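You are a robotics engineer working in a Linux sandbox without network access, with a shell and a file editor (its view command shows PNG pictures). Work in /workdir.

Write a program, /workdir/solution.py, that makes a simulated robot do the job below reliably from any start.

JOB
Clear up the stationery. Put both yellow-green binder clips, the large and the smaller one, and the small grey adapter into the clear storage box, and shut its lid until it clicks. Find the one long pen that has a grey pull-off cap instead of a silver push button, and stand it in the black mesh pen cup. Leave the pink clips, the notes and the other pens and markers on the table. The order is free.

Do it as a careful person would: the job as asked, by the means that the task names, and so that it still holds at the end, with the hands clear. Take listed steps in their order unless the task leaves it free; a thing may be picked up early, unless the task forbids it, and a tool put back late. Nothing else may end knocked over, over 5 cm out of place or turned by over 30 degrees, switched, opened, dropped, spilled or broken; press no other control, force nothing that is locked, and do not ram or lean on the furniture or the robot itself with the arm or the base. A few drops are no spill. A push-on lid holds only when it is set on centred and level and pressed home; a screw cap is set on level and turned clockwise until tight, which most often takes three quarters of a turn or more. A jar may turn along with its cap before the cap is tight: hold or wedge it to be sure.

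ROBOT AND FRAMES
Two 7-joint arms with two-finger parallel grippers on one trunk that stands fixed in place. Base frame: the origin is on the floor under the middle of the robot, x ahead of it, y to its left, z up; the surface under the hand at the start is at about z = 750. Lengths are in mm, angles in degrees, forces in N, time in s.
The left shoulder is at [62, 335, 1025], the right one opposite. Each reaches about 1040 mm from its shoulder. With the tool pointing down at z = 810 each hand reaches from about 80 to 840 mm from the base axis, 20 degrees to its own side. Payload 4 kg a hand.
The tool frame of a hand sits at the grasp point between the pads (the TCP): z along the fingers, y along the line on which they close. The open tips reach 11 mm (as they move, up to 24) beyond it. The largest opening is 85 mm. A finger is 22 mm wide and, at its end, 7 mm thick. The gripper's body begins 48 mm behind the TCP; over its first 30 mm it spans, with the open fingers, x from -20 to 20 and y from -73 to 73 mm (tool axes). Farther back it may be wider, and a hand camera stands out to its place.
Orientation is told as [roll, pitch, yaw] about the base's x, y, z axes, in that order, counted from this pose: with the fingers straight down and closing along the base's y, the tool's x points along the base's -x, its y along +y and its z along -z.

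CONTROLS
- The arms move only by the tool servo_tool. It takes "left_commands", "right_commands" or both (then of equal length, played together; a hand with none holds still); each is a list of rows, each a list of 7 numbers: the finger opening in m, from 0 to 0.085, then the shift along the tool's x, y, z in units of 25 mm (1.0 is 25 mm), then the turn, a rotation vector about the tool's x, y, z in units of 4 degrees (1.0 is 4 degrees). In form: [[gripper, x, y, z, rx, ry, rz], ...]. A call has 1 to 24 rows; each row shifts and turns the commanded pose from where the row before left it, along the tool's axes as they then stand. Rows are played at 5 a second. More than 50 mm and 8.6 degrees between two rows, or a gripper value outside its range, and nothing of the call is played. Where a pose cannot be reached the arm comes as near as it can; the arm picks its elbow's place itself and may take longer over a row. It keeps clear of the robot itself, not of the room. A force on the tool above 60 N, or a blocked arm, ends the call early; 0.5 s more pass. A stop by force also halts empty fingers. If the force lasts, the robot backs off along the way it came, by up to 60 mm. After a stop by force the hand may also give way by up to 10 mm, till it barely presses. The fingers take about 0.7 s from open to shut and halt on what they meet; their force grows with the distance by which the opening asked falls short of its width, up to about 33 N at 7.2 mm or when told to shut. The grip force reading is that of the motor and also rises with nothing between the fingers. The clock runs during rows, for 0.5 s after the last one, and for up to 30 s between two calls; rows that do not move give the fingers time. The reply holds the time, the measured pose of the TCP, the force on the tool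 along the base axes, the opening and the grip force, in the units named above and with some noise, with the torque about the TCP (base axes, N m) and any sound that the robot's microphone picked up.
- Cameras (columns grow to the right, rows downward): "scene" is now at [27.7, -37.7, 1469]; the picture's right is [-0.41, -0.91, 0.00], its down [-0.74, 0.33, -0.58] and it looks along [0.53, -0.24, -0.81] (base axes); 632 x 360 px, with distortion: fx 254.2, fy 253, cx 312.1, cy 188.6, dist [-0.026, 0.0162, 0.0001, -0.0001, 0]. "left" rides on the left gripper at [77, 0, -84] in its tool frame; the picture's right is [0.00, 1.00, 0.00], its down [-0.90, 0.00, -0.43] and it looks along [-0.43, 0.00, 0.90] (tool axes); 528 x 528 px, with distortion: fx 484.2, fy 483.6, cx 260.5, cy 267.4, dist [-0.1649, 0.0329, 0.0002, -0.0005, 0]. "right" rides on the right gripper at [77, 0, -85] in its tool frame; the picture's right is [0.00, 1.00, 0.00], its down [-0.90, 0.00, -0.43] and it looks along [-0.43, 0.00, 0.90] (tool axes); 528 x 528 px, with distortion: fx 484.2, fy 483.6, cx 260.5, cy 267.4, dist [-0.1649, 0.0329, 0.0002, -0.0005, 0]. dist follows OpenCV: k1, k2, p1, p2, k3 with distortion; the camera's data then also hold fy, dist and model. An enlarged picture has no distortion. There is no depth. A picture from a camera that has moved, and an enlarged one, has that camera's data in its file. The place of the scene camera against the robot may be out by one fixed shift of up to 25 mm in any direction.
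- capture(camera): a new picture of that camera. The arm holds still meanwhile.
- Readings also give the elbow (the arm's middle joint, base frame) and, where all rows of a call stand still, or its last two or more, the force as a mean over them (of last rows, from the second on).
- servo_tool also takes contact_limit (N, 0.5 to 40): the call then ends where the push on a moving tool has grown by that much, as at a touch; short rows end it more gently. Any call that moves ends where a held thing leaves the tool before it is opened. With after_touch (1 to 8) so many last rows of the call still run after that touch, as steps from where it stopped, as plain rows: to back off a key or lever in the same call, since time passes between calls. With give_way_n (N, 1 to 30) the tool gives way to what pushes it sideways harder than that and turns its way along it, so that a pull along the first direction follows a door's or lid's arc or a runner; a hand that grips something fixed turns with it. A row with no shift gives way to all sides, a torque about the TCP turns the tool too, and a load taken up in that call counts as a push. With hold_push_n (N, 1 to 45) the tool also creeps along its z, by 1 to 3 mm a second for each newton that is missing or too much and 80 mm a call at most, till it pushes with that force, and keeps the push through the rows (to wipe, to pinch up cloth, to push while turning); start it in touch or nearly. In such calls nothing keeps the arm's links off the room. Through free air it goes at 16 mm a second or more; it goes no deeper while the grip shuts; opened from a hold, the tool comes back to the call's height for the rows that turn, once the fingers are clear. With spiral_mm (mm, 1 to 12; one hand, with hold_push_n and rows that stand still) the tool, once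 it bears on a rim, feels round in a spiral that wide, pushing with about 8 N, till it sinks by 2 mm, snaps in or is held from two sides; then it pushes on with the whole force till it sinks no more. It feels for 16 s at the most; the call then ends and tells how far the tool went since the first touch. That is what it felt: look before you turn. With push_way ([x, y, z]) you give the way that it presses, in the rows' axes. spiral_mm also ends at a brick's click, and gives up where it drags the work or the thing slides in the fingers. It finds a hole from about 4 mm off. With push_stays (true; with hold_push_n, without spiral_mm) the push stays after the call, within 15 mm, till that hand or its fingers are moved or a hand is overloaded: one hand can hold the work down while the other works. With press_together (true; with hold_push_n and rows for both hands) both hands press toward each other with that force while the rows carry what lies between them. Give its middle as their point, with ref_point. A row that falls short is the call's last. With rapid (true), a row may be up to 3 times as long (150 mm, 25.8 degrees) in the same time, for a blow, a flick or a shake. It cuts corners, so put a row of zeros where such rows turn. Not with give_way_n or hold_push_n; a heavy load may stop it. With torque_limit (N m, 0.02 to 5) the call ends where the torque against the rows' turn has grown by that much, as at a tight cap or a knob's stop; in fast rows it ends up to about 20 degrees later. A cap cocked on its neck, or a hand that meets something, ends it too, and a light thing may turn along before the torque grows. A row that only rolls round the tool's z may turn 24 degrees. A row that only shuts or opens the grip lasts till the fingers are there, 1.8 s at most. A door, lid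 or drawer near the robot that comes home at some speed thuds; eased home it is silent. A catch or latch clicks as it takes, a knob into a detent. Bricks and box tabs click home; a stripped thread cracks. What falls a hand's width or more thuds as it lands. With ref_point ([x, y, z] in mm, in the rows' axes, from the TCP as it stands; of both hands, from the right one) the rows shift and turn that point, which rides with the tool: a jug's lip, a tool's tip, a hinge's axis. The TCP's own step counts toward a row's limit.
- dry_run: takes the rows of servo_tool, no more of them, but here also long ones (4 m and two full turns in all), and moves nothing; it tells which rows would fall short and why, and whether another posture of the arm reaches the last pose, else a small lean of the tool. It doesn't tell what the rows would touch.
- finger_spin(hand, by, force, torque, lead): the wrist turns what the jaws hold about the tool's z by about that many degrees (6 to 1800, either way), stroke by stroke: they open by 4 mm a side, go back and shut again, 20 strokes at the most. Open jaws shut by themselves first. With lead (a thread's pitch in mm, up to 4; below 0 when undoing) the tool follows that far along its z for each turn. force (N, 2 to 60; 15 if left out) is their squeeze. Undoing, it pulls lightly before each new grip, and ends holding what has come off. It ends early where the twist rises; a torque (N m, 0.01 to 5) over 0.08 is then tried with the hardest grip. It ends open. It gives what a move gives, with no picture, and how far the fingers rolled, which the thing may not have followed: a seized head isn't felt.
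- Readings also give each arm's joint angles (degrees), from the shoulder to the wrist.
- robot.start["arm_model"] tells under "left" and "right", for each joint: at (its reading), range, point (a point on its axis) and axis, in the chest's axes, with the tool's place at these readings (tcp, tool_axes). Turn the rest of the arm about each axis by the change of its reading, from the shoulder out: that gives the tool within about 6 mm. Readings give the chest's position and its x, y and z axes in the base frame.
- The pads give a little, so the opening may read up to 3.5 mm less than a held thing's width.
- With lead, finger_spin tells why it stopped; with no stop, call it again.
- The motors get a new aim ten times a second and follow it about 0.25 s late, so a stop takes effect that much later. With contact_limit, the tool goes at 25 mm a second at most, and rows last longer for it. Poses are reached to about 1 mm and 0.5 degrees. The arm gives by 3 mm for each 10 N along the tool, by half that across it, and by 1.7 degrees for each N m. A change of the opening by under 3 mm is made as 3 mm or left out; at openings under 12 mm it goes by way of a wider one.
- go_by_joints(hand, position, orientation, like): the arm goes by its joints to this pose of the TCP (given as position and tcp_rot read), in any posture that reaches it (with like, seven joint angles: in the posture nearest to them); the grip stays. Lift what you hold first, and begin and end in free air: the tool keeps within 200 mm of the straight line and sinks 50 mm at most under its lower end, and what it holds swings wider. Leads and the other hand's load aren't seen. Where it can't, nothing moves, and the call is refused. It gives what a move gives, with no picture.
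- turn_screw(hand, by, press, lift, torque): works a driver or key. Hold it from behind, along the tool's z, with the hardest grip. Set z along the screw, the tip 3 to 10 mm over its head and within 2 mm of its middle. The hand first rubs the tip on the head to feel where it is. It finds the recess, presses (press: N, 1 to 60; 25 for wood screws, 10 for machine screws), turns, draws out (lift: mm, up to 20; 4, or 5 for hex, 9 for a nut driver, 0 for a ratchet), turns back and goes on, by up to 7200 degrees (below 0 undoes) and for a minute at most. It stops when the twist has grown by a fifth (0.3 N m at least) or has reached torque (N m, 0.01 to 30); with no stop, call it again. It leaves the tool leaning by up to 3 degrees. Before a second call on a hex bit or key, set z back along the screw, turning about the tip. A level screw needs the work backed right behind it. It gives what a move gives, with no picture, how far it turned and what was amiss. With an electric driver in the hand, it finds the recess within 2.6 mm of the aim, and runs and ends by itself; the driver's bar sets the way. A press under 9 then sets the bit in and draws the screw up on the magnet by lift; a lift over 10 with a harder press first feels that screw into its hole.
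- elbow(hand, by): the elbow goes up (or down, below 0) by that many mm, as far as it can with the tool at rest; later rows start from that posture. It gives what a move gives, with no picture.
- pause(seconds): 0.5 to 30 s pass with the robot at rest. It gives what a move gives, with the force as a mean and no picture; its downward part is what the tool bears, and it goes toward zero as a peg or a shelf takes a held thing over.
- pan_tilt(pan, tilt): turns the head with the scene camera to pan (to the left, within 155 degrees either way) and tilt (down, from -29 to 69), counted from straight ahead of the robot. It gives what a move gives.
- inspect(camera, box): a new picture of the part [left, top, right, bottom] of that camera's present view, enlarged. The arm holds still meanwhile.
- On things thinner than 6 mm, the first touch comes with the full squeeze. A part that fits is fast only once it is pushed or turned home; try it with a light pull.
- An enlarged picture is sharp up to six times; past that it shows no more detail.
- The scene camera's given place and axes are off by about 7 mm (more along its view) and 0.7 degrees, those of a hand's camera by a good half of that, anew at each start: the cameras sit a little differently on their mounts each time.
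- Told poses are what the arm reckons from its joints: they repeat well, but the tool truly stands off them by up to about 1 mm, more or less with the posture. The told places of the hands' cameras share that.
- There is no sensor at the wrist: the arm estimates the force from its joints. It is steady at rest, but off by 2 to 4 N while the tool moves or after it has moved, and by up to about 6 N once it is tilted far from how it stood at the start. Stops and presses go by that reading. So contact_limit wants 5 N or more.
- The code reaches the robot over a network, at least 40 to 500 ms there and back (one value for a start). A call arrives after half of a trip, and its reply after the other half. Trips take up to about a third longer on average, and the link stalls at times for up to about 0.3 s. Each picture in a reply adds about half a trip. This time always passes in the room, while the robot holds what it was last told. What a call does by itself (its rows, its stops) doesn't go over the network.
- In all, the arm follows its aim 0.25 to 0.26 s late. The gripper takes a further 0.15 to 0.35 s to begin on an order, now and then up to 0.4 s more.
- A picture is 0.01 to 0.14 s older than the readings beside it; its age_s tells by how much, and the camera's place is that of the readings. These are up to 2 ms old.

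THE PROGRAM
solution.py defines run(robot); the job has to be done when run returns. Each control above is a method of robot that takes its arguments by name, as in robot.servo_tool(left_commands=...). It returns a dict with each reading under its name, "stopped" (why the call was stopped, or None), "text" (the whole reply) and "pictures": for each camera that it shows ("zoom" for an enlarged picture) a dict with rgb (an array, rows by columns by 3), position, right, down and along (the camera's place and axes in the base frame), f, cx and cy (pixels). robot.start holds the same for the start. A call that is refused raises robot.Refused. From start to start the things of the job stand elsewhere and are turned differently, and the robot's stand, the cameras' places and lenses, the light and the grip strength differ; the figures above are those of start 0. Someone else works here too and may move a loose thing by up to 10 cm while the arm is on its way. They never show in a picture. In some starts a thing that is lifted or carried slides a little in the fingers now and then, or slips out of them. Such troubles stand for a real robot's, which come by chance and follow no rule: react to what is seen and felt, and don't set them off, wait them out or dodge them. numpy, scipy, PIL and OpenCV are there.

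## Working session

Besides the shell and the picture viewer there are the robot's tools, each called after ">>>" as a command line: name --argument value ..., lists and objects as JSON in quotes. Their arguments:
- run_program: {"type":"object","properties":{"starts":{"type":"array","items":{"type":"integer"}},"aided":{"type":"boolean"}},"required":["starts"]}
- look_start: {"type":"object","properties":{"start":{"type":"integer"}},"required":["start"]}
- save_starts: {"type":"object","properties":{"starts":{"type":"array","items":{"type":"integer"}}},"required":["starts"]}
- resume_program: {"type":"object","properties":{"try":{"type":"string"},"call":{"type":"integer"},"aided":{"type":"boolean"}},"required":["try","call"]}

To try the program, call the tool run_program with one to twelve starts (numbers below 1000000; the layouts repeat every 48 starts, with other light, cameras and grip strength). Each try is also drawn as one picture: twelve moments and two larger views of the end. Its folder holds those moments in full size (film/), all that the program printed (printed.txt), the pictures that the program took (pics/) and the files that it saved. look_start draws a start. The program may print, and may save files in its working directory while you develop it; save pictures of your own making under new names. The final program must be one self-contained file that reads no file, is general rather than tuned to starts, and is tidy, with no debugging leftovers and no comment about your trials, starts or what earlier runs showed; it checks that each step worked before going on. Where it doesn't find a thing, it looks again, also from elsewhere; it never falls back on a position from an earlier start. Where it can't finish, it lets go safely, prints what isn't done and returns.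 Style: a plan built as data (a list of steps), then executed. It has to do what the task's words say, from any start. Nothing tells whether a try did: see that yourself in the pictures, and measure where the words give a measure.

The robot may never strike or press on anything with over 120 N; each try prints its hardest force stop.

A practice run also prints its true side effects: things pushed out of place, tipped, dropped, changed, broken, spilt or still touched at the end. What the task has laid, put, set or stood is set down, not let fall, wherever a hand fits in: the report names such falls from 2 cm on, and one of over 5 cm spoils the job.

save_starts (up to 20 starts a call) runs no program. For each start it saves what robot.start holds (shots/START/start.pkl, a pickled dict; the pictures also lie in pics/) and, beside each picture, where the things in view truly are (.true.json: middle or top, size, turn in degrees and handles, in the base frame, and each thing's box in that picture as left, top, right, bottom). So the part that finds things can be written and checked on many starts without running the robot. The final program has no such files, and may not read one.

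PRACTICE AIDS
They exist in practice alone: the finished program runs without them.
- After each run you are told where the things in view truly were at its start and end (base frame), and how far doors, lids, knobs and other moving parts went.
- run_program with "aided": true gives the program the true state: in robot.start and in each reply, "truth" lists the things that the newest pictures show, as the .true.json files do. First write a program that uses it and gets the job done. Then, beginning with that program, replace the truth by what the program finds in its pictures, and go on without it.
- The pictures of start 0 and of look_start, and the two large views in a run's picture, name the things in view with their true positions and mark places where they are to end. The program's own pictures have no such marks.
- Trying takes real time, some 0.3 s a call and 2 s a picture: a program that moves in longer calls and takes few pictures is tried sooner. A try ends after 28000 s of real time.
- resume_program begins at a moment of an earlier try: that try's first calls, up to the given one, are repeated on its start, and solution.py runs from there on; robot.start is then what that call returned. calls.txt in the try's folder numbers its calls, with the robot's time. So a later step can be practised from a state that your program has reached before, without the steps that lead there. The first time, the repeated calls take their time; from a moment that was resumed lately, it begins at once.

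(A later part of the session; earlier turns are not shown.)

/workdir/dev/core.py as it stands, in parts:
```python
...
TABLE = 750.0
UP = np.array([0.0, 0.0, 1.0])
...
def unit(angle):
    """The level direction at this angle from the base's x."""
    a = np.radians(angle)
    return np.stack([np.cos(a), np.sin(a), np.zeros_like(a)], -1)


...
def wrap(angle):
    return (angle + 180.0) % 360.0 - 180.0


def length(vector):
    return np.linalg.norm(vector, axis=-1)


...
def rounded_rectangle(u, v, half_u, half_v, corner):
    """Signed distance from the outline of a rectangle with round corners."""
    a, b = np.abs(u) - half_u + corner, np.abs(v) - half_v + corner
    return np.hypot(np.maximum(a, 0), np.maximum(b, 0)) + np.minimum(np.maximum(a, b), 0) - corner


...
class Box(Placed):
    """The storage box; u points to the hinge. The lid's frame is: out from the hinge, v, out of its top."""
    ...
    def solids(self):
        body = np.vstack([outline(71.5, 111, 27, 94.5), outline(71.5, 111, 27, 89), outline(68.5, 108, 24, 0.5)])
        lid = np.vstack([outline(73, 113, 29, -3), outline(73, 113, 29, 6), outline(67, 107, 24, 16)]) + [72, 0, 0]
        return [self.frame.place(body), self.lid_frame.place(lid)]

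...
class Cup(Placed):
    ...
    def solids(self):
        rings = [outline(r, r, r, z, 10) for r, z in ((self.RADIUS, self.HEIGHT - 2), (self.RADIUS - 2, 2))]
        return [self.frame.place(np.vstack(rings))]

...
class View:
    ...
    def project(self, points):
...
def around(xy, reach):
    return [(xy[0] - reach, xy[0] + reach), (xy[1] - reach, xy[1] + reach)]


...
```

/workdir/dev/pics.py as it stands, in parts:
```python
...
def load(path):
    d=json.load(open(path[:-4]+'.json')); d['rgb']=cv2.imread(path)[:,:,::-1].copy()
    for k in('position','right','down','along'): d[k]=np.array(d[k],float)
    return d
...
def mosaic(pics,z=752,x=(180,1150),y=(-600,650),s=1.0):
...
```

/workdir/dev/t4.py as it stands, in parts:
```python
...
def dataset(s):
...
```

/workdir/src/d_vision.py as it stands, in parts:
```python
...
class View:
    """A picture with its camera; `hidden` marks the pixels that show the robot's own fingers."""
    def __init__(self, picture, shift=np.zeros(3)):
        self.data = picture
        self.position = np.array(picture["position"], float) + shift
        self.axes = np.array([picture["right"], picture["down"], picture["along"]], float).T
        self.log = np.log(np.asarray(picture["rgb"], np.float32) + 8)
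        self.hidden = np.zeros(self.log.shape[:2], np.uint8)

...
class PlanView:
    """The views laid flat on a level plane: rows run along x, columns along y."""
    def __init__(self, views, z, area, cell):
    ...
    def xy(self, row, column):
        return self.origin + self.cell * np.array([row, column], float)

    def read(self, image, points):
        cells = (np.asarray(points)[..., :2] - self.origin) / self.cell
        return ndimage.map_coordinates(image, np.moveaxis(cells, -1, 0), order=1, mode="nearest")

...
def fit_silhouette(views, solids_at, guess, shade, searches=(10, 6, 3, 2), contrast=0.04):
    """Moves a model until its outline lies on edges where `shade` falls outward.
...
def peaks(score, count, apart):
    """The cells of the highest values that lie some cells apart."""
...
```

```bash
cd /workdir; cat src/c_things.py src/d_vision.py; cat dev/build.sh dev/t4.py dev/collect_tail.py dev/pics.py dev/sheet.py
```

```text
# --------------------------------------------------------------------------- the things

def outline(half_u, half_v, corner, z, count=6):
    """Points round a rectangle with round corners, at the height z."""
    angles = np.concatenate([np.linspace(a, a + 90, count) for a in (0, 90, 180, 270)])
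    middles = np.repeat([(1, 1, 0), (-1, 1, 0), (-1, -1, 0), (1, -1, 0)], count, 0) * [half_u - corner, half_v - corner, 0]
    return middles + corner * unit(angles) + z * UP


@dataclass
class Placed:
    """Something that stands on the table, with the frame u (along yaw), v, height above the table."""
    xy: np.ndarray
    yaw: float = 0.0

    @property
    def frame(self):
        return Pose(at_height(self.xy, TABLE), about(2, self.yaw))


@dataclass
class Box(Placed):
    """The storage box; u points to the hinge. The lid's frame is: out from the hinge, v, out of its top."""
    lid: float = 182.0

    HALF_U, HALF_V, HEIGHT, FLOOR = 71.5, 111.0, 95.0, 2.5
    HINGE_HEIGHT, LID_LENGTH, LID_TOP, OPEN = 93.0, 146.0, 16.5, 182.0

    @property
    def lid_frame(self):
        axes = about(2, self.yaw + 180.0) @ about(1, -self.lid)
        return Pose(self.frame.place([self.HALF_U, 0, self.HINGE_HEIGHT]), axes)

    def solids(self):
        body = np.vstack([outline(71.5, 111, 27, 94.5), outline(71.5, 111, 27, 89), outline(68.5, 108, 24, 0.5)])
        lid = np.vstack([outline(73, 113, 29, -3), outline(73, 113, 29, 6), outline(67, 107, 24, 16)]) + [72, 0, 0]
        return [self.frame.place(body), self.lid_frame.place(lid)]

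    def from_walls(self, points):
        u, v, z = np.moveaxis(self.frame.local(points), -1, 0)
        across = rounded_rectangle(u, v, self.HALF_U - 2.5, self.HALF_V - 2.5, 25)
        return extruded(np.abs(across) - 2.5, z - self.HEIGHT)

    def from_lid(self, points):
        r, v, h = np.moveaxis(self.lid_frame.local(points), -1, 0)
        skirt = extruded(rounded_rectangle(r - 73, v, 74, 113, 29), np.abs(h - 1.5) - 5)
        return np.minimum(skirt, extruded(rounded_rectangle(r - 72, v, 69, 109, 25), np.abs(h - 10) - 6.5))

    def distance(self, points):
        return np.minimum(self.from_walls(points), self.from_lid(points))

    def holds(self, xy):
        u, v, _ = self.frame.local(at_height(xy, TABLE))
        return rounded_rectangle(u, v, self.HALF_U, self.HALF_V, 27) < 0


@dataclass
class Cup(Placed):
    RADIUS, HEIGHT, FLOOR = 45.0, 97.0, 3.0

    def solids(self):
        rings = [outline(r, r, r, z, 10) for r, z in ((self.RADIUS, self.HEIGHT - 2), (self.RADIUS - 2, 2))]
        return [self.frame.place(np.vstack(rings))]

    def distance(self, points):
        return extruded(np.abs(length(points[..., :2] - self.xy) - self.RADIUS + 2) - 2, points[..., 2] - TABLE - self.HEIGHT)


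# --------------------------------------------------------------------------- seeing

WORK_AREA = ((190.0, 1130.0), (-560.0, 620.0))


class View:
    """A picture with its camera; `hidden` marks the pixels that show the robot's own fingers."""

    def __init__(self, picture, shift=np.zeros(3)):
        self.data = picture
        self.position = np.array(picture["position"], float) + shift
        self.axes = np.array([picture["right"], picture["down"], picture["along"]], float).T
        self.log = np.log(np.asarray(picture["rgb"], np.float32) + 8)
        self.hidden = np.zeros(self.log.shape[:2], np.uint8)

    def project(self, points):
        x, y, z = np.moveaxis((points - self.position) @ self.axes, -1, 0)
        z = np.maximum(z, 1.0)
        x, y = np.clip(x / z, -1.3, 1.3), np.clip(y / z, -1.3, 1.3)
        k1, k2, p1, p2, k3 = self.data.get("dist", np.zeros(5))
        r = x * x + y * y
        radial = 1 + r * (k1 + r * (k2 + r * k3))
        x, y = x * radial + 2 * p1 * x * y + p2 * (r + 2 * x * x), y * radial + p1 * (r + 2 * y * y) + 2 * p2 * x * y
        f = self.data["f"]
        return np.stack([f * x + self.data["cx"], self.data.get("fy", f) * y + self.data["cy"]], -1)

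    def margin(self, pixels):
        """How far these pixels lie inside the picture; below zero where it shows nothing of the room."""
        rows, columns = self.hidden.shape
        inside = np.minimum(pixels, [columns - 1, rows - 1] - pixels).min(-1)
        x, y = np.moveaxis(np.clip(pixels, 0, [columns - 1, rows - 1]).astype(int), -1, 0)
        return np.where(self.hidden[y, x], -1.0, inside)

    def hide(self, pose, balls):
        centres = pose.place(balls[:, :3])
        depths = (centres - self.position) @ self.axes[:, 2]
        for pixel, depth, radius in zip(self.project(centres), depths, balls[:, 3]):
            if depth > 45:
                cv2.circle(self.hidden, tuple(pixel.astype(int)), int(self.data["f"] * (1.2 * radius + 2) / depth), 1, -1)


def pick_up(image, pixels):
    pixels = pixels.astype(np.float32)
    return cv2.remap(image, pixels[..., 0], pixels[..., 1], cv2.INTER_LINEAR, borderMode=cv2.BORDER_REPLICATE)


class PlanView:
    """The views laid flat on a level plane: rows run along x, columns along y."""

    def __init__(self, views, z, area, cell):
        self.origin, self.cell = np.array([area[0][0], area[1][0]]), cell
        x, y = np.meshgrid(np.arange(*area[0], cell), np.arange(*area[1], cell), indexing="ij")
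        self.points = np.stack([x, y, np.full_like(x, z)], -1)
        self.log, best = np.zeros(x.shape + (3,), np.float32), np.zeros(x.shape)
        for view in views:
            pixels = view.project(self.points)
            margin = view.margin(pixels)
            pixel_size = (view.position[2] - z) / view.data["f"]
            image = cv2.GaussianBlur(view.log, (0, 0), max(0.5, 0.4 * cell / pixel_size))
            self.log[margin > best] = pick_up(image, pixels)[margin > best]
            best = np.maximum(best, margin)
        self.seen = best > 0
        if self.seen.any():
            self.log[~self.seen] = np.median(self.log[self.seen], 0)

    def xy(self, row, column):
        return self.origin + self.cell * np.array([row, column], float)

    def read(self, image, points):
        cells = (np.asarray(points)[..., :2] - self.origin) / self.cell
        return ndimage.map_coordinates(image, np.moveaxis(cells, -1, 0), order=1, mode="nearest")

    def disc(self, diameter):
        size = int(diameter / self.cell) | 1
        return cv2.getStructuringElement(cv2.MORPH_ELLIPSE, (size, size))


def around(xy, reach):
    return [(xy[0] - reach, xy[0] + reach), (xy[1] - reach, xy[1] + reach)]


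def silhouette(view, solids, spacing):
    """Points on the joint outline of convex solids, as weights of their corners, with outward normals."""
    corners = [view.project(solid).astype(np.float32) for solid in solids]
    hulls = [cv2.convexHull(c, returnPoints=False)[:, 0] for c in corners]
    offsets = np.cumsum([0] + [len(c) for c in corners])
    weights, normals = [], []
    for n, (pixels, hull) in enumerate(zip(corners, hulls)):
        ring = np.append(hull, hull[0])
        run = np.append(0, np.cumsum(length(np.diff(pixels[ring], axis=0))))
        for place in np.interp(np.arange(0, run[-1], spacing), run, np.arange(len(ring))):
            side = min(int(place), len(hull) - 1)
            a, b, t = ring[side], ring[side + 1], place - side
            edge = pixels[b] - pixels[a]
            normal = np.array([edge[1], -edge[0]]) / (length(edge) + 1e-9)
            beside = tuple(map(float, pixels[a] + t * edge + 3 * normal))
            if all(cv2.pointPolygonTest(c[h], beside, False) < 0 for c, h in zip(corners, hulls)):
                weight = np.zeros(offsets[-1])
                weight[offsets[n] + a], weight[offsets[n] + b] = 1 - t, t
                weights.append(weight)
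                normals.append(normal)
    return np.reshape(weights, (-1, offsets[-1])), np.reshape(normals, (-1, 2))


def fit_silhouette(views, solids_at, guess, shade, searches=(10, 6, 3, 2), contrast=0.04):
    """Moves a model until its outline lies on edges where `shade` falls outward.

    `shade` holds weights for the log colours; None takes any edge.
    Returns the model's parameters and the share of its visible outline that found an edge.
    """
    images = [cv2.GaussianBlur(v.log @ np.float32(shade or (1 / 3,) * 3), (0, 0), 0.9) for v in views]
    values, share = np.array(guess, float), 0.0
    for search in searches:
        steps = np.arange(-search - 1, search + 1.01, 0.5)
        corners = [np.vstack(solids_at(values + nudge)) for nudge in np.vstack([0 * values, 0.1 * np.eye(len(values))])]
        slopes, offsets, found = [], [], []
        for view, image in zip(views, images):
            weights, normals = silhouette(view, solids_at(values), 5.0)
            pixels = [view.project(weights @ c) for c in corners]
            line = pixels[0][:, None] + steps[:, None] * normals[:, None]
            shown = view.margin(line).min(1) > 0
            if shown.any():
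                profile = pick_up(image, line[shown])
                fall = (profile[:, :-4] - profile[:, 4:]) / 2
                fall = np.maximum(fall, 0) if shade else np.abs(fall)
                best = (np.sqrt(fall) * np.exp(-0.3 * (steps[2:-2] / search) ** 2)).argmax(1)
                offsets.append(steps[2:-2][best])
                found.append(fall[np.arange(len(best)), best] > contrast)
                slopes.append(np.stack([((p - pixels[0]) * normals).sum(1)[shown] / 0.1 for p in pixels[1:]], 1))
        if not found or np.concatenate(found).sum() < 20:
            return values, 0.0
        slopes, offsets, found = np.vstack(slopes), np.concatenate(offsets), np.concatenate(found)
        change = np.zeros(len(values))
        for _ in range(8):
            trust = found / (1 + ((offsets - slopes @ change) / (0.3 * search + 0.3)) ** 2) ** 2
            change = np.linalg.solve(slopes.T * trust @ slopes + 0.3 * np.eye(len(values)), slopes.T * trust @ offsets)
        values += change
        share = np.mean(found & (np.abs(offsets - slopes @ change) < 1.6))
    return values, share


def camera_shift(view, pose):
    """How far the hand camera truly sits from its given place (tool axes), from where it sees the open fingers."""
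    tip, half = tip_reach(FULL_OPENING), FULL_OPENING / 2
    pad, back = outline(11, 18.7, 4, 0) + [0, tip - 18.7, 0], outline(7, 20, 3, 0) + [0, tip - 27, 0]
    solids = [np.array([(x, side * (half + y), z) for x, z, _ in shape for y in faces])
              for shape, faces in ((pad, (0, 7)), (back, (7, 13.5))) for side in (-1, 1)]
    fits = [fit_silhouette([view], lambda shift: [pose.place(s - shift) for s in solids], (x, y, 0), None, (14, 8, 4, 2, 2))
            for x, y in product((-3, 3), (-3, 3))]
    return max(fits, key=lambda fit: fit[1])


def peaks(score, count, apart):
    """The cells of the highest values that lie some cells apart."""
    score = score.copy()
    for _ in range(count):
        row, column = np.unravel_index(score.argmax(), score.shape)
        yield row, column, score[row, column]
        score[max(0, row - apart):row + apart, max(0, column - apart):column + apart] = -np.inf


def find_box(views, area, lid=Box.OPEN, yaw=None):
    """The box, by the rims of its body and its open lid, or by the shut lid's; `yaw` is a rough guess if known."""
    plan = PlanView(views, TABLE + Box.HINGE_HEIGHT, area, 2.5)
    slope = sum(1j ** axis * ndimage.gaussian_filter(plan.log[..., 2], 0.8, order=np.eye(2, dtype=int)[axis]) for axis in (0, 1))
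    edges = slope ** 2 / (np.abs(slope) ** 2 + 0.03 ** 2) * ndimage.binary_erosion(plan.seen, iterations=3)
    u, v = np.mgrid[-80:81, -80:81] * plan.cell
    middles = (-Box.HALF_U, Box.HALF_U) if lid > 90 else (0.0,)
    yaws = np.arange(0.0, 180.0, 3.0) if yaw is None else yaw + np.arange(-30.0, 31.0, 3.0)
    scores = []
    for angle in yaws:
        c, s, _ = unit(angle)
        rim = np.min([rounded_rectangle(u * c + v * s - m, v * c - u * s, 70, 110, 27) for m in middles], 0)
        normal = sum(1j ** axis * np.gradient(rim, plan.cell, axis=axis) for axis in (0, 1))
        pattern = normal ** 2 * np.exp(-0.5 * (rim / 3) ** 2)
        scores.append(sum(cv2.filter2D(np.float32(part(edges)), -1, np.float32(part(pattern)), borderType=cv2.BORDER_CONSTANT)
                          for part in (np.real, np.imag)))
    scores, fits = np.array(scores), []
    for row, column, _ in peaks(scores.max(0), 2, 8):
        for flip in (0, 180) if yaw is None else (0,):
            angle = yaws[scores[:, row, column].argmax()] + flip
            guess = [*(plan.xy(row, column) + middles[0] * unit(angle)[:2]), angle]
            fits.append(fit_silhouette(views, lambda p: Box(p[:2], p[2], lid).solids(), guess, (0, 0, 1)))
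    values, share = max(fits, key=lambda fit: fit[1])
    print('   box',[round(f[1],2) for f in fits]) #DBG
    return Box(values[:2], wrap(values[2]), lid) if share > 0.4 else None


def find_cup(views, area):
    """The pen cup: a dark patch that has the outline of the upright cylinder."""
    plan = PlanView(views, TABLE + Cup.HEIGHT / 2, area, 3.0)
    shade = plan.log.mean(-1)
    dark = np.float32(np.clip(np.percentile(shade, 60) - shade, 0, 0.6))
    inner, outer = (np.float32(plan.disc(size)) for size in (84, 190))
    score = cv2.filter2D(dark, -1, inner / inner.sum()) - cv2.filter2D(dark, -1, outer / outer.sum())
    fits = [fit_silhouette(views, lambda p: Cup(p).solids(), plan.xy(row, column), (-0.4, -0.4, -0.2), (24, 14, 8, 4, 2))
            for row, column, _ in peaks(score, 5, 8)]
    values, share = max(fits, key=lambda fit: fit[1])
    print('   cup',[round(f[1],2) for f in fits]) #DBG
    return Cup(values) if share > 0.5 else None

#!/bin/bash
cd /workdir; cat src/[a-z]_*.py > dev/core.py
from core import *
import pickle,glob,json,time
from pics import load
np.set_printoptions(precision=1,suppress=True,linewidth=170)
def toolpose(v):
    C=np.array([[0,1,0],[-.9025,0,-.4308],[-.4308,0,.9025]]).T
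    R=v.axes@C.T; return Pose(v.position-R@np.array([77.4,0,-84.5]),R)
def dataset(s):
    d=f'../runs/007_start{s}'; T=json.load(open(d+'/truth.json'))
    class R: start=pickle.load(open(f'../shots/{s}/start.pkl','rb'))
    sh={side:camera_shift(View(R.start['pictures'][side]),Arm(R,side).pose)[0] for side in('left','right')}
    Z=[View(load(f)) for f in sorted(glob.glob(d+'/pics/*zoom.png'))]
    Hs=[]
    for f in sorted(glob.glob(d+'/pics/*t.png'))[2:]:
        side='left' if 'left' in f else 'right'; p=load(f); P=toolpose(View(p)); v=View(p,P.axes@sh[side]); v.hide(P,hand_balls(85)); Hs.append(v)
    return T,Z,Hs
if __name__=='__main__':
  for s in (1,3,9,12,14,15,16,22):
    T,Z,Hs=dataset(s); t=time.time()
    b=find_box(Z,WORK_AREA); tb=T['storage box']; t1=time.time()-t
    e=lambda b:(b.xy-tb['centre'][:2],round(wrap(b.yaw-tb['yaw']),1)) if b else None
    print(s,'scene',e(b),round(t1,1),'hand',*[e(find_box([h],around(b.xy,350),yaw=b.yaw)) for h in Hs[:2]])
    c=find_cup(Z,WORK_AREA); tc=T['pen cup']['centre'][:2]
    c2=find_cup([Hs[-1]],around(c.xy,170))
    print('  cup',c.xy-tc,c2 and c2.xy-tc)

import json
def seen(robot_reply, T):
    for t in robot_reply.get('truth', []):
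        if t['name']=='medium binder clip':
            j=[u for u in robot_reply['truth'] if u['name']=='medium green clip jaw']
            if not j or length(np.array(j[0]['centre'])-t['centre'])>10: continue
        T[t['name']]=t
def project(d,P):
    Q=P-d['position']; z=Q@d['along']; return np.stack([d['f']*(Q@d['right'])/z+d['cx'],d['f']*(Q@d['down'])/z+d['cy']],-1)
def go(arm,goal):
    up=arm.eased(Pose(at_height(arm.pose.point,max(960,arm.pose.point[2])),arm.pose.axes))
    over=arm.eased(Pose(at_height(goal.point,max(960,goal.point[2])),goal.axes))
    way=[up]+arm.sweep(up,over)+[goal]
    ok=arm.can_follow(way)
    if not ok:
        arm.follow([up]); print('swing',arm.swing(over)); way=[goal]
    r=arm.follow(way)
    print(arm.side,ok,r,np.round(goal.point),np.round(arm.measured().point-goal.point,1),arm.read('joint angles'),np.round(arm.posture(goal.point,goal.axes)[0]),arm.reply['clock'],[ (k,v) for k,v in arm.reply.items() if 'short' in k])
def view(arm,target,dist,facing=None):
    best=None
    for tilt in range(0,60,5):
        az=arm.azimuth(target)
        axes=aim(az if facing is None else facing,tilt,az)
        p=Pose(target-dist*axes@np.array([-.43,0,.9])-axes@np.array([77,0,-84.]),axes)
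        if arm.slack([p])>10: return p
    return arm.eased(p)
def run(robot):
    T={}; seen(robot.start,T)
    arms=[Arm(robot,'left'),Arm(robot,'right')]
    def park(a): go(a,Pose(np.array([380,a.outward*430,1100.]),aim(a.outward*(-60))))
    for a in arms: park(a)
    robot.pan_tilt(pan=0,tilt=52)
    rep=robot.capture(camera='scene'); seen(rep,T); cam=rep['pictures']['scene']
    for x0,x1 in((190,560),(520,1150)):
        for y0,y1 in ((-560,-130),(-190,240),(180,610)) if x0<300 else ((-560,60),(-20,610)):
            uv=project(cam,np.array([(x,y,z) for x in(x0,x1) for y in(y0,y1) for z in (750,800)],float))
            box=[*np.maximum(uv.min(0),0),*np.minimum(uv.max(0),[631,359])]
            rep=robot.inspect(camera='scene',box=[int(v) for v in box]); seen(rep,T)
    L,R=arms
    b=np.array(T['storage box']['centre']); l=np.array(T['storage box lid']['centre'])
    go(R,view(R,(b+l)/2,430)); seen(robot.capture(camera='right'),T)
    go(R,view(R,b,330)); seen(robot.capture(camera='right'),T)
    names=['adapter','capped pen','large binder clip','medium binder clip','pen cup']
    for a in (R,L):
        mine=[n for n in names if n in T and (T[n]['centre'][1]>0)==(a is L)]
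        for n in mine:
            c=np.array(T[n]['centre'])
            go(a,view(a,c,300 if n=='pen cup' else 260)); seen(robot.capture(camera=a.side),T)
        park(a)
    json.dump(T,open('truth.json','w'))
import json,cv2,numpy as np
def load(path):
    d=json.load(open(path[:-4]+'.json')); d['rgb']=cv2.imread(path)[:,:,::-1].copy()
    for k in('position','right','down','along'): d[k]=np.array(d[k],float)
    return d
def project(d,P):
    Q=P-d['position']; z=Q@d['along']; x=Q@d['right']/z; y=Q@d['down']/z
    if 'dist' in d:
        k1,k2,p1,p2,k3=d['dist']; r=x*x+y*y; g=1+r*(k1+r*(k2+r*k3))
        x,y=x*g+2*p1*x*y+p2*(r+2*x*x),y*g+p1*(r+2*y*y)+2*p2*x*y
    return np.stack([d['f']*x+d['cx'],d.get('fy',d['f'])*y+d['cy']],-1)
def plane(d,o,a,b,ra,rb,s,grid=20):
    A,B=np.meshgrid(np.arange(ra[0],ra[1],1/s),np.arange(rb[0],rb[1],1/s))
    uv=project(d,np.array(o)+A[...,None]*np.array(a)+B[...,None]*np.array(b)).astype(np.float32)
    im=cv2.remap(d['rgb'],uv[...,0],uv[...,1],cv2.INTER_CUBIC)[:,:,::-1].copy()
    if grid:
        ov=im.copy()
        for x in range(-400,400,grid):
            if ra[0]<=x<ra[1]: cv2.line(ov,(int((x-ra[0])*s),0),(int((x-ra[0])*s),9999),(0,255,255),1); cv2.putText(im,str(x),(int((x-ra[0])*s)+2,12),0,.35,(0,255,0))
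            if rb[0]<=x<rb[1]: cv2.line(ov,(0,int((x-rb[0])*s)),(9999,int((x-rb[0])*s)),(0,255,255),1); cv2.putText(im,str(x),(2,int((x-rb[0])*s)-2),0,.35,(0,255,0))
        im=cv2.addWeighted(im,.75,ov,.25,0)
    return im

def mosaic(pics,z=752,x=(180,1150),y=(-600,650),s=1.0):
    X,Y=np.meshgrid(np.arange(x[1],x[0],-1/s),np.arange(y[1],y[0],-1/s),indexing='ij')
    P=np.stack([X,Y,np.full_like(X,z)],-1); out=np.zeros(X.shape+(3,),np.uint8); best=np.zeros(X.shape)
    for d in pics:
        uv=project(d,P).astype(np.float32); h,w=d['rgb'].shape[:2]
        m=np.minimum(np.minimum(uv[...,0],w-1-uv[...,0]),np.minimum(uv[...,1],h-1-uv[...,1]))
        im=cv2.remap(d['rgb'],uv[...,0],uv[...,1],cv2.INTER_LINEAR); k=m>best; out[k]=im[k]; best[k]=m[k]
    return out
import sys,glob,cv2,numpy as np
# usage: sheet.py out cols scale crop(x0,y0,x1,y1|-) files...
out,cols,sc,crop=sys.argv[1],int(sys.argv[2]),float(sys.argv[3]),sys.argv[4]
ims=[]
for f in sys.argv[5:]:
    im=cv2.imread(f)
    if crop!='-':
        a=[int(v) for v in crop.split(',')]; im=im[a[1]:a[3],a[0]:a[2]]
    im=cv2.resize(im,None,fx=sc,fy=sc,interpolation=cv2.INTER_AREA if sc<1 else cv2.INTER_CUBIC)
    p=f.split('/'); lab=(p[1] if len(p)>2 else '')+' '+p[-1][:-4]
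    cv2.putText(im,lab,(3,13),0,0.42,(0,255,255),1); ims.append(im)
h=max(i.shape[0] for i in ims); w=max(i.shape[1] for i in ims)
rows=(len(ims)+cols-1)//cols
S=np.zeros((rows*h,cols*w,3),np.uint8)
for k,i in enumerate(ims): S[k//cols*h:k//cols*h+i.shape[0],k%cols*w:k%cols*w+i.shape[1]]=i
cv2.imwrite(out,S)
```

```bash
cd /workdir/dev; cat > m1.py <<'E'
from pics import *
import glob
ims=[]
for s in (1,9,12,16):
    P=[load(f) for f in sorted(glob.glob(f'../runs/007_start{s}/pics/*zoom.png'))]
    ims.append(mosaic(P,z=752,s=0.75)[:,:,::-1])
cv2.imwrite('../viz/m1.png',np.vstack([np.hstack(ims[:2]),np.hstack(ims[2:])]))
E
python m1.py; cat ../runs/007_start9/truth.json | head -c 2500
```

```text
{"large binder clip": {"name": "large binder clip", "centre": [730.0, -9.0, 754.0], "size": [21.0, 32.0, 10.0], "yaw": -115.0, "tilt": 4, "foot_top_z": [749.0, 760.0]}, "storage box": {"name": "storage box", "centre": [621.0, -130.0, 798.0], "size": [149.0, 222.0, 95.0], "yaw": 0.0, "tilt": 0, "foot_top_z": [750.0, 845.0]}, "medium binder clip": {"name": "medium binder clip", "centre": [484.0, 48.0, 753.0], "size": [17.0, 25.0, 7.0], "yaw": 122.0, "tilt": 3, "foot_top_z": [749.0, 757.0]}, "adapter": {"name": "adapter", "centre": [653.0, -292.0, 756.0], "size": [31.0, 18.0, 12.0], "yaw": -19.0, "tilt": 0, "foot_top_z": [750.0, 762.0]}, "storage box lid": {"name": "storage box lid", "centre": [766.0, -130.0, 827.0], "handles": [[841.0, -130.0, 840.0]], "moves": "turns", "axis": [0.0, 1.0, 0.0], "pivot": [693.0, -130.0, 843.0], "now": 182.3, "shut_open": [0.0, 182.0]}, "capped pen": {"name": "capped pen", "centre": [470.0, -235.0, 755.0], "size": [10.0, 10.0, 130.0], "yaw": 0.0, "tilt": 90, "foot_top_z": [748.0, 762.0]}, "pen cup": {"name": "pen cup", "centre": [547.0, 328.0, 799.0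], "size": [90.0, 90.0, 97.0], "yaw": -69.0, "tilt": 0, "foot_top_z": [750.0, 847.0]}, "upper medium green clip handle": {"name": "upper medium green clip handle", "centre": [471.0, 68.0, 754.0], "handles": [[465.0, 78.0, 753.0]], "moves": "turns", "axis": [0.85, 0.52, 0.0], "pivot": [480.0, 54.0, 755.0], "now": -0.0, "shut_open": [0.0, 163.0]}, "medium green clip jaw": {"name": "medium green clip jaw", "centre": [483.0, 49.0, 756.0], "moves": "turns", "axis": [0.85, 0.52, 0.0], "pivot": [488.0, 41.0, 759.0], "now": -0.0, "shut_open": [0.0, 36.0]}, "lower medium green clip handle": {"name": "lower medium green clip handle", "centre": [471.0, 68.0, 751.0], "handles": [[465.0, 78.0, 751.0]], "moves": "turns", "axis": [-0.85, -0.52, 0.0], "pivot": [480.0, 54.0, 752.0], "now": -0.0, "shut_open": [0.0, 163.0]}, "black pen button": {"name": "black pen button", "centre": [622.0, 78.0, 756.0], "handles": [[616.0, 76.0, 756.0]], "moves": "slides", "axis": [0.92, 0.38, 0.0], "now": -0.0, "shut_open": [0.0, 7.0]}, "memo note": {"name": "memo note", "centre": [646.0, 195.0, 750.0], "corners": [[690.0, 227.0, 750.0], [614.0, 239.0, 750.0], [603.0, 164.0, 750.0], [678.0, 152.0, 750.0]], "top_z": 750.0, "own_corners": [[678.0, 152.0, 750.0], [690.0, 227.0, 750.0], [614.0, 239.0, 750.0], [603.0, 164.0, 750.0]], "lies_open": 1.0}, "gel pen": {"name": "gel pen", "centre": [692.0, 223.0, 763.0], "size
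```

View /workdir/viz/m1.png

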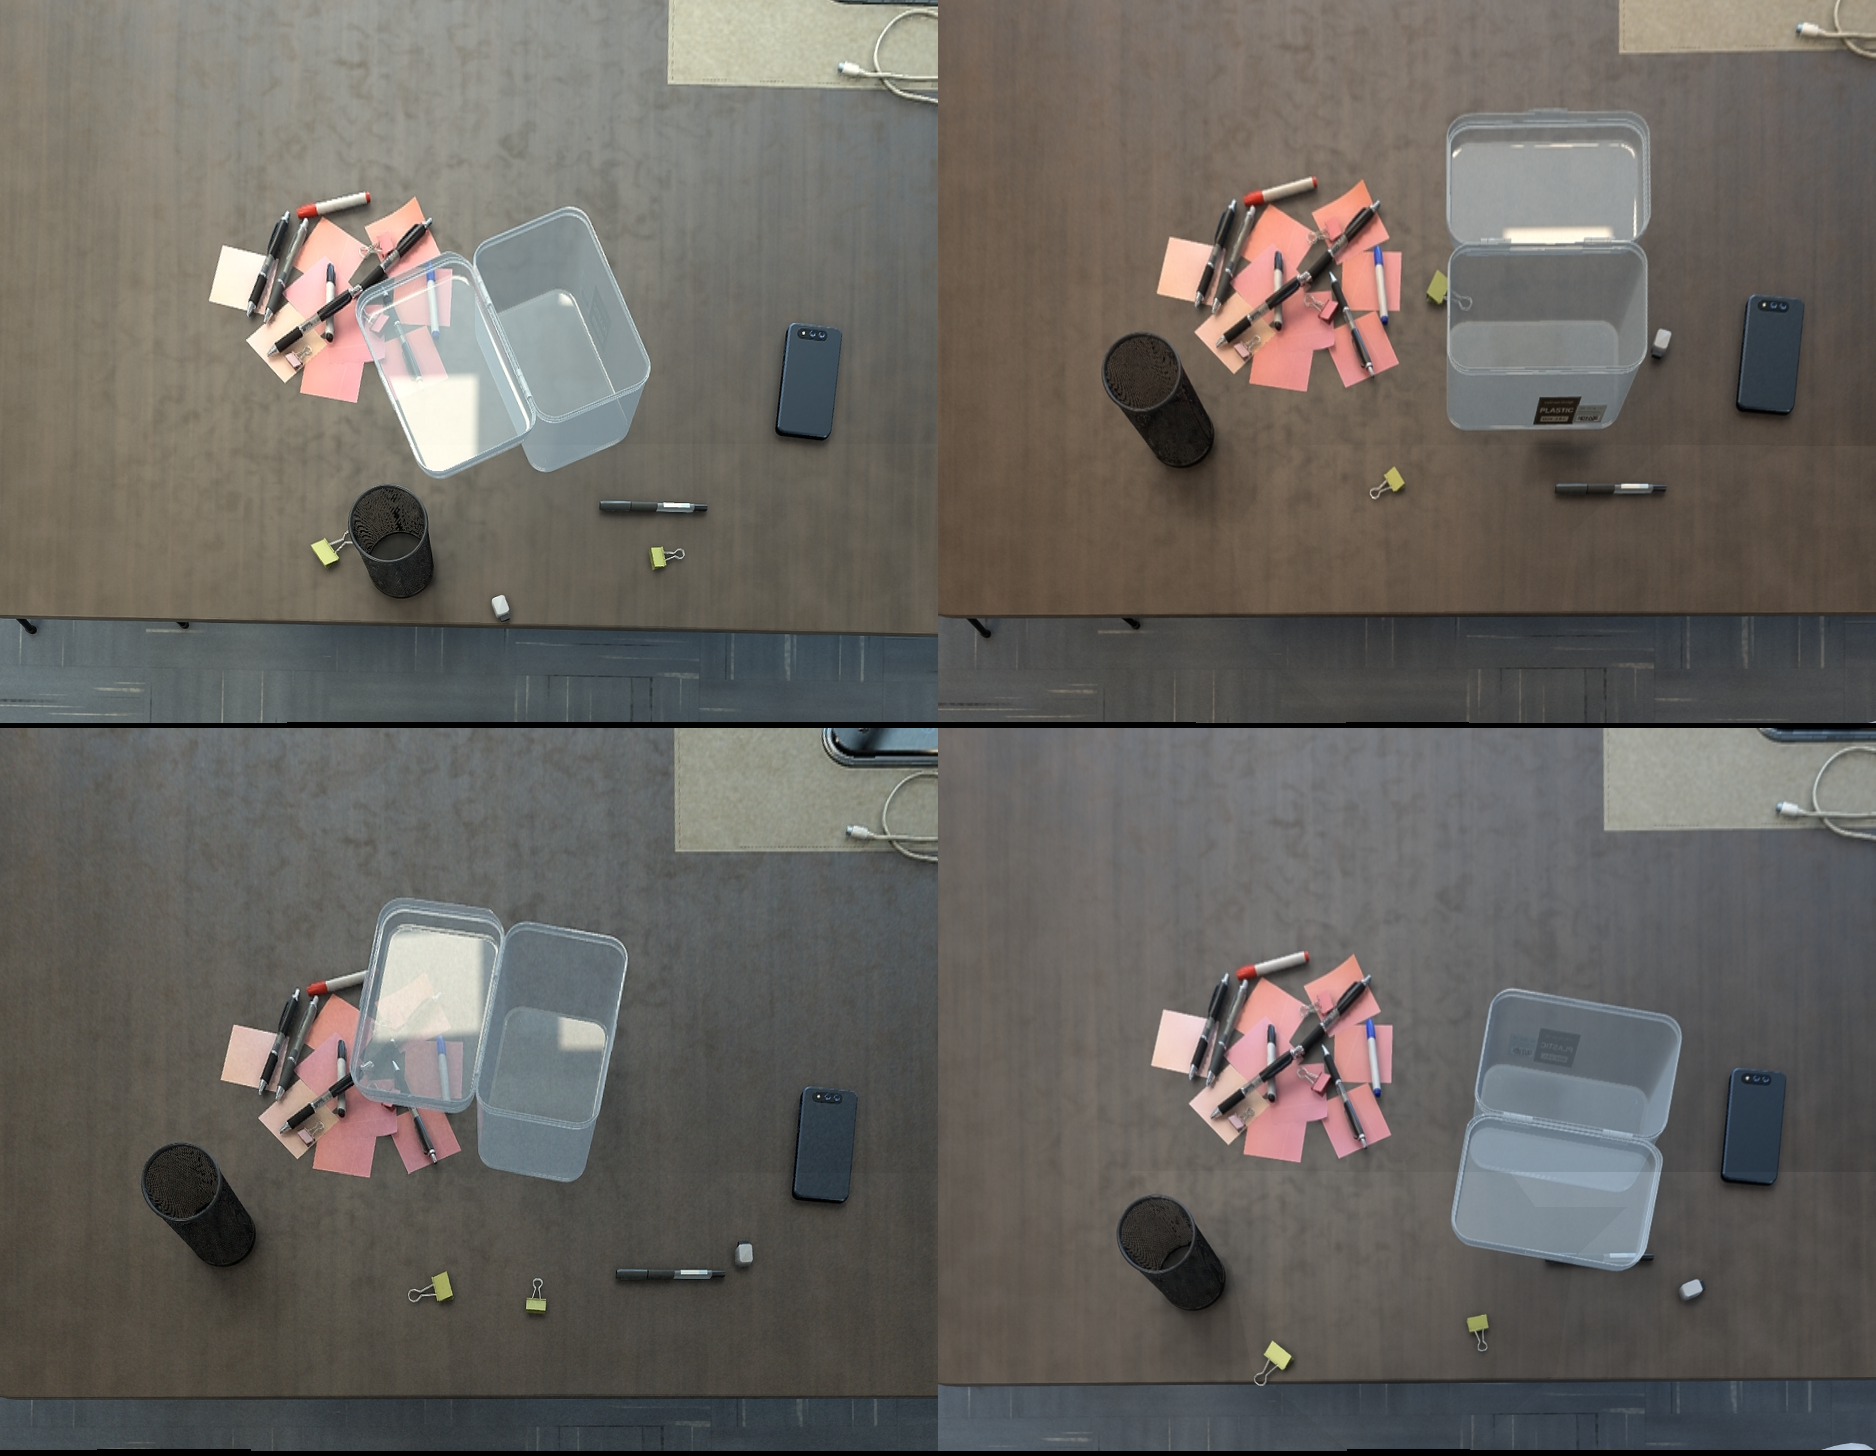

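```bash
cd /workdir; python - <<'E'
import re
s=open('src/d_vision.py').read()
old=s[s.index("    scores, fits = np.array(scores), []"):s.index("def find_cup")]
new='''    scores, fits = np.array(scores), []

    def solids_at(values):
        return [solid + values[3] * views[0].slop * UP for solid in Box(values[:2], values[2], lid).solids()]

    for row, column, _ in peaks(scores.max(0), 2, 8):
        for flip in (0, 180) if lid > 90 else (0,):
            angle = yaws[scores[:, row, column].argmax()] + flip
            guess = [*(plan.xy(row, column) + middles[0] * unit(angle)[:2]), angle, 0.0]
            fits.append(fit_silhouette(views, solids_at, guess, (0, 0, 1), (12, 8, 5, 3, 2)))
    values, share = max(fits, key=lambda fit: fit[1])
    print('   box',[(round(f[1],2),round(f[0][3]*views[0].slop)) for f in fits]) #DBG
    return Box(values[:2], wrap(values[2]), lid) if share > 0.4 else None


'''
s=s.replace(old,new)
s=s.replace("def __init__(self, picture, shift=np.zeros(3)):\n        self.data = picture\n","def __init__(self, picture, shift=np.zeros(3), slop=0.0):\n        self.data, self.slop = picture, slop\n")
open('src/d_vision.py','w').write(s)
s=open('dev/t4.py').read()
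s=s.replace("Z=[View(load(f)) for","Z=[View(load(f),slop=1.0) for")
open('dev/t4.py','w').write(s)
E
dev/build.sh; cd dev; python t4.py
```

```text
   box [(np.float64(0.94), 13), (np.float64(0.71), -3), (np.float64(0.28), 4), (np.float64(0.47), 0)]
   box [(np.float64(0.75), 0), (np.float64(0.66), 0), (np.float64(0.84), 0), (np.float64(0.75), 0)]
   box [(np.float64(0.97), 0), (np.float64(0.84), 0), (np.float64(0.74), 0), (np.float64(0.66), 0)]
1 scene (array([-5.2,  8.9]), np.float64(-0.9)) 1.5 hand (array([  58.1, -128.9]), np.float64(0.9)) (array([ 0.1, -1.8]), np.float64(1.1))
   cup [np.float64(0.31), np.float64(0.96), np.float64(0.31), np.float64(0.19), np.float64(0.2)]
   cup [np.float64(0.38), 0.0, 0.0, 0.0, 0.0]
  cup [ 9.  14.8] None
   box [(np.float64(0.57), 6), (np.float64(0.91), 20), (np.float64(0.34), 29), (np.float64(0.2), 9)]
   box [(np.float64(0.69), 0), (np.float64(0.63), 0), (np.float64(0.44), 0), (np.float64(0.37), 0)]
   box [(np.float64(0.85), 0), (np.float64(0.68), 0), (np.float64(0.69), 0), (np.float64(0.71), 0)]
3 scene (array([-0.2, -3.6]), np.float64(0.2)) 1.5 hand (array([0.5, 1.3]), np.float64(0.8)) (array([1.6, 1.9]), np.float64(0.7))
   cup [np.float64(0.32), np.float64(0.76), np.float64(0.29), np.float64(0.77), np.float64(0.81)]
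   cup [np.float64(0.29), np.float64(0.79), np.float64(0.29), np.float64(0.84), 0.0]
  cup [11.4 -2.6] [-0.4  4. ]
   box [(np.float64(0.68), -12), (np.float64(0.67), -5), (np.float64(0.56), 17), (np.float64(0.87), 17)]
   box [(np.float64(0.92), 0), (np.float64(0.65), 0), (np.float64(0.59), 0), (np.float64(0.49), 0)]
   box [(np.float64(0.86), 0), (np.float64(0.84), 0), (np.float64(0.7), 0), (np.float64(0.53), 0)]
9 scene (array([165.8,  -5.5]), np.float64(-179.2)) 1.5 hand (array([139.7,   3.5]), np.float64(-179.5)) (array([139.3,   1.5]), np.float64(-179.9))
   cup [np.float64(0.32), np.float64(0.86), np.float64(0.39), np.float64(0.86), np.float64(0.86)]
   cup [np.float64(0.25), np.float64(0.8), np.float64(0.73), np.float64(0.25), np.float64(0.13)]
  cup [22.1 -2.2] [ 0.2 -0. ]
   box [(np.float64(0.96), 17), (np.float64(0.56), 5), (np.float64(0.39), -4), (np.float64(0.33), 5)]
   box [(np.float64(0.71), 0), (np.float64(0.66), 0), (np.float64(0.45), 0), (np.float64(0.59), 0)]
   box [(np.float64(0.92), 0), (np.float64(0.75), 0), (np.float64(0.64), 0), (np.float64(0.65), 0)]
12 scene (array([-13.1,  -7.4]), np.float64(0.6)) 1.5 hand (array([ 1.6, -3.1]), np.float64(0.2)) (array([ 1.5, -2.2]), np.float64(0.4))
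   cup [np.float64(0.48), np.float64(0.75), np.float64(0.34), 0.0, np.float64(0.76)]
   cup [np.float64(0.22), np.float64(0.71), np.float64(0.33), np.float64(0.29), np.float64(0.3)]
  cup [-2.  -4.1] [ 2.6 -1.5]
   box [(np.float64(1.0), 16), (np.float64(0.45), 15), (np.float64(1.0), 16), (np.float64(0.47), 9)]
   box [(np.float64(0.71), 0), (np.float64(0.69), 0), (np.float64(0.5), 0), (np.float64(0.54), 0)]
   box [(np.float64(0.97), 0), (np.float64(0.8), 0), (np.float64(0.64), 0), (np.float64(0.66), 0)]
14 scene (array([-18.3, -10.3]), np.float64(0.2)) 1.5 hand (array([ 5.7, -0.3]), np.float64(0.5)) (array([ 4.6, -1.3]), np.float64(0.4))
   cup [np.float64(0.32), np.float64(0.74), np.float64(0.7), 0.0, np.float64(0.34)]
   cup [np.float64(0.32), np.float64(0.88), np.float64(0.85), np.float64(0.32), 0.0]
  cup [-5.  -6.6] [2.2 2.1]
   box [(np.float64(0.44), 12), (np.float64(1.0), 13), (np.float64(0.46), 9), (np.float64(0.14), 5)]
   box [(np.float64(0.78), 0), (np.float64(0.67), 0), (np.float64(0.48), 0), (np.float64(0.71), 0)]
   box [(np.float64(0.94), 0), (np.float64(0.8), 0), (np.float64(0.67), 0), (np.float64(0.71), 0)]
15 scene (array([-10.7,   0.4]), np.float64(-0.0)) 1.5 hand (array([-0.9, -0.8]), np.float64(0.6)) (array([ 0. , -0.2]), np.float64(0.5))
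   cup [np.float64(0.5), np.float64(0.37), np.float64(0.88), np.float64(0.34), np.float64(0.46)]
   cup [np.float64(0.71), 0.0, np.float64(0.64), np.float64(0.31), np.float64(0.26)]
  cup [1.8 1.3] [-0.6 -1.7]
   box [(np.float64(1.0), 17), (np.float64(0.57), 24), (np.float64(0.36), -2), (np.float64(0.39), 15)]
   box [(np.float64(0.79), 0), (np.float64(0.74), 0), (np.float64(0.68), 0), (np.float64(0.66), 0)]
   box [(np.float64(0.82), 0), (np.float64(0.44), 0), (np.float64(0.62), 0), (np.float64(0.66), 0)]
16 scene (array([8.8, 6.7]), np.float64(0.1)) 1.6 hand (array([2.3, 0.8]), np.float64(-0.4)) (array([3.7, 0.1]), np.float64(-0.3))
   cup [np.float64(0.3), np.float64(0.85), np.float64(0.85), np.float64(0.85), np.float64(0.3)]
   cup [np.float64(0.25), np.float64(0.27), np.float64(0.73), 0.0, np.float64(0.73)]
  cup [16.4  3.4] [ 1.9 -0.7]
   box [(np.float64(0.48), -2), (np.float64(0.44), 0), (np.float64(0.77), -23), (np.float64(0.56), 2)]
   box [(np.float64(0.85), 0), (np.float64(0.86), 0), (np.float64(0.52), 0), (np.float64(0.62), 0)]
   box [(np.float64(0.85), 0), (np.float64(0.79), 0), (np.float64(0.63), 0), (np.float64(0.69), 0)]
22 scene (array([47.2, -8.3]), np.float64(-0.4)) 1.4 hand (array([140.7,   6.1]), np.float64(179.6)) (array([-2.5, -1.8]), np.float64(-0.4))
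   cup [np.float64(0.4), np.float64(0.92), np.float64(0.78), np.float64(0.92), np.float64(0.92)]
   cup [np.float64(0.93), np.float64(0.28), np.float64(0.93), np.float64(0.23), np.float64(0.24)]
  cup [12.3  3.1] [ 4.7 -2.7]
```

```bash
cd /workdir; python - <<'E'
s=open('src/d_vision.py').read()
old=s[s.index("def find_box"):s.index("def find_cup")]
new='''def edge_directions(plan):
    """The plan's edges as complex numbers: twice the normal's angle, and a size up to one."""
    slope = sum(1j ** axis * ndimage.gaussian_filter(plan.log[..., 2], 0.8, order=np.eye(2, dtype=int)[axis]) for axis in (0, 1))
    return slope ** 2 / (np.abs(slope) ** 2 + 0.025 ** 2) * ndimage.binary_erosion(plan.seen, iterations=3)


def outline_match(edges, cell, yaw, half_u, half_v):
    """For each cell, the share of a box-shaped outline round it that lies on edges."""
    u, v = np.mgrid[-55:56, -55:56] * cell
    c, s, _ = unit(yaw)
    rim = rounded_rectangle(u * c + v * s, v * c - u * s, half_u, half_v, 26)
    normal = sum(1j ** axis * np.gradient(rim, cell, axis=axis) for axis in (0, 1))
    pattern = normal ** 2 * np.exp(-0.5 * (rim / 2.5) ** 2)
    return sum(cv2.filter2D(np.float32(part(edges)), -1, np.float32(part(pattern)), borderType=cv2.BORDER_CONSTANT)
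               for part in (np.real, np.imag)) / np.abs(pattern).sum()


def find_box(views, area, lid=Box.OPEN):
    """The box, by the outlines of its floor, of its rim and, if it is open, of the lid beside the rim."""
    top, bottom = (PlanView(views, TABLE + z, area, 2.5) for z in (Box.HINGE_HEIGHT, 1.0))
    top_edges, bottom_edges = edge_directions(top), edge_directions(bottom)
    matches = []
    for angle in np.arange(0.0, 180.0, 3.0):
        rim = outline_match(top_edges, top.cell, angle, 70, 110)
        body = rim + ndimage.maximum_filter(outline_match(bottom_edges, top.cell, angle, 68, 108), 3)
        for yaw in (angle, angle - 180.0):
            beside = ndimage.shift(ndimage.maximum_filter(rim, 3), -2 * Box.HALF_U * unit(yaw)[:2] / top.cell, order=0)
            (row, column, score), = peaks(body + beside * (lid > 90), 1, 1)
            matches.append((score, *top.xy(row, column), yaw))

    def solids_at(values):
        return [solid + values[3] * views[0].slop * UP for solid in Box(values[:2], values[2], lid).solids()]

    values, share = fit_silhouette(views, solids_at, [*max(matches)[1:], 0.0], (0, 0, 1), (8, 5, 3, 2))
    b=max(matches); o=max(m for m in matches if abs(wrap(m[3]-b[3]))>30); print('   box %.2f other %.2f share %.2f dz %.0f'%(b[0],o[0],share,values[3]*views[0].slop)) #DBG
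    return Box(values[:2], wrap(values[2]), lid) if share > 0.4 else None


'''
s=s.replace(old,new)
s=s.replace("    print('   cup',[round(f[1],2) for f in fits]) #DBG\n","")
open('src/d_vision.py','w').write(s)
s=open('dev/t4.py').read()
s=s.replace(",yaw=b.yaw","").replace("round(wrap(b.yaw-tb['yaw']),1))","float(round(wrap(b.yaw-tb['yaw']),1)))")
open('dev/t4.py','w').write(s)
E
dev/build.sh; cd dev; python t4.py
```

```text
   box 1.54 other 1.37 share 0.95 dz 13
   box 2.04 other 1.83 share 0.75 dz 0
   box 1.74 other 1.69 share 0.97 dz 0
1 scene (array([-5.1,  8.9]), -0.8) 2.3 hand (array([ 0.3, -1.6]), 1.0) (array([ 0.1, -1.8]), 1.1)
  cup [ 9.  14.8] None
   box 1.67 other 1.52 share 0.91 dz 20
   box 2.20 other 1.71 share 0.69 dz 0
   box 1.93 other 1.80 share 0.86 dz 0
3 scene (array([-0.1, -3.6]), 0.2) 2.1 hand (array([0.5, 1.3]), 0.8) (array([1.6, 1.9]), 0.7)
  cup [11.4 -2.6] [-0.4  4. ]
   box 1.65 other 1.51 share 0.69 dz -6
   box 2.27 other 1.80 share 0.88 dz 0
   box 1.75 other 1.62 share 0.84 dz 0
9 scene (array([30.6, -6. ]), -0.2) 2.2 hand (array([-4. ,  1.5]), 0.2) (array([-3.2,  1.9]), 0.2)
  cup [22.1 -2.2] [ 0.2 -0. ]
   box 1.82 other 1.42 share 0.95 dz 17
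   box 2.24 other 1.74 share 0.72 dz 0
   box 1.86 other 1.79 share 0.92 dz 0
12 scene (array([-12.9,  -7.3]), 0.6) 2.2 hand (array([ 1.6, -3.1]), 0.2) (array([ 1.5, -2.2]), 0.4)
  cup [-2.  -4.1] [ 2.6 -1.5]
   box 1.48 other 1.10 share 1.00 dz 16
   box 1.93 other 1.52 share 0.72 dz 0
   box 1.56 other 1.46 share 0.96 dz 0
14 scene (array([-18.3, -10.4]), 0.2) 2.2 hand (array([ 5.8, -0.3]), 0.5) (array([ 4.6, -1.3]), 0.4)
  cup [-5.  -6.6] [2.2 2.1]
   box 1.82 other 1.46 share 1.00 dz 13
   box 2.21 other 1.85 share 0.78 dz 0
   box 1.95 other 1.80 share 0.94 dz 0
15 scene (array([-10.7,   0.4]), -0.1) 2.3 hand (array([-0.9, -0.8]), 0.6) (array([ 0. , -0.2]), 0.6)
  cup [1.8 1.3] [-0.6 -1.7]
   box 1.51 other 1.27 share 1.00 dz 17
   box 2.13 other 1.64 share 0.79 dz 0
   box 1.67 other 1.55 share 0.83 dz 0
16 scene (array([8.9, 6.7]), 0.1) 2.3 hand (array([2.3, 0.7]), -0.4) (array([3.7, 0.1]), -0.4)
  cup [16.4  3.4] [ 1.9 -0.7]
   box 1.60 other 1.27 share 0.46 dz -5
   box 2.16 other 1.66 share 0.85 dz 0
   box 1.75 other 1.57 share 0.85 dz 0
22 scene (array([ 16.5, -13.2]), 1.1) 2.2 hand (array([-3. , -2.7]), -0.1) (array([-2.5, -1.8]), -0.4)
  cup [12.3  3.1] [ 4.7 -2.7]
```

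```bash
cd /workdir/dev; cat > t5.py <<'E'
from t4 import *
import pickle
D={s:dataset(s) for s in (1,3,9,12,14,15,16,22)}
pickle.dump(D,open('data.pkl','wb'))
def rgb(plan): return np.clip(np.exp(plan.log)-8,0,255).astype(np.uint8)[:,:,::-1]
def bestview(Hs,c):
    c=np.array(c,float); return min(Hs[2:],key=lambda v:length(v.project(c)-264))
rows=[]
for name,z in(('adapter',761),('large binder clip',756),('medium binder clip',755)):
    for src in (0,1):
        r=[]
        for s,(T,Z,Hs) in D.items():
            c=T[name]['centre']
            r.append(rgb(PlanView([bestview(Hs,c)] if src==0 else Z,z,around(c,55),0.5)))
        rows.append(np.hstack(r))
r=[]
for s,(T,Z,Hs) in D.items():
    c=T['capped pen']['centre']
    r.append(np.vstack([rgb(PlanView(V,756,[(c[0]-25,c[0]+25),(c[1]-110,c[1]+110)],0.5)) for V in([bestview(Hs,c)],Z)]))
rows+= [np.hstack(r[:4]),np.hstack(r[4:])]
cv2.imwrite('../viz/t5.png',np.vstack(rows))
E
python t5.py
```

```text
(no output)
```

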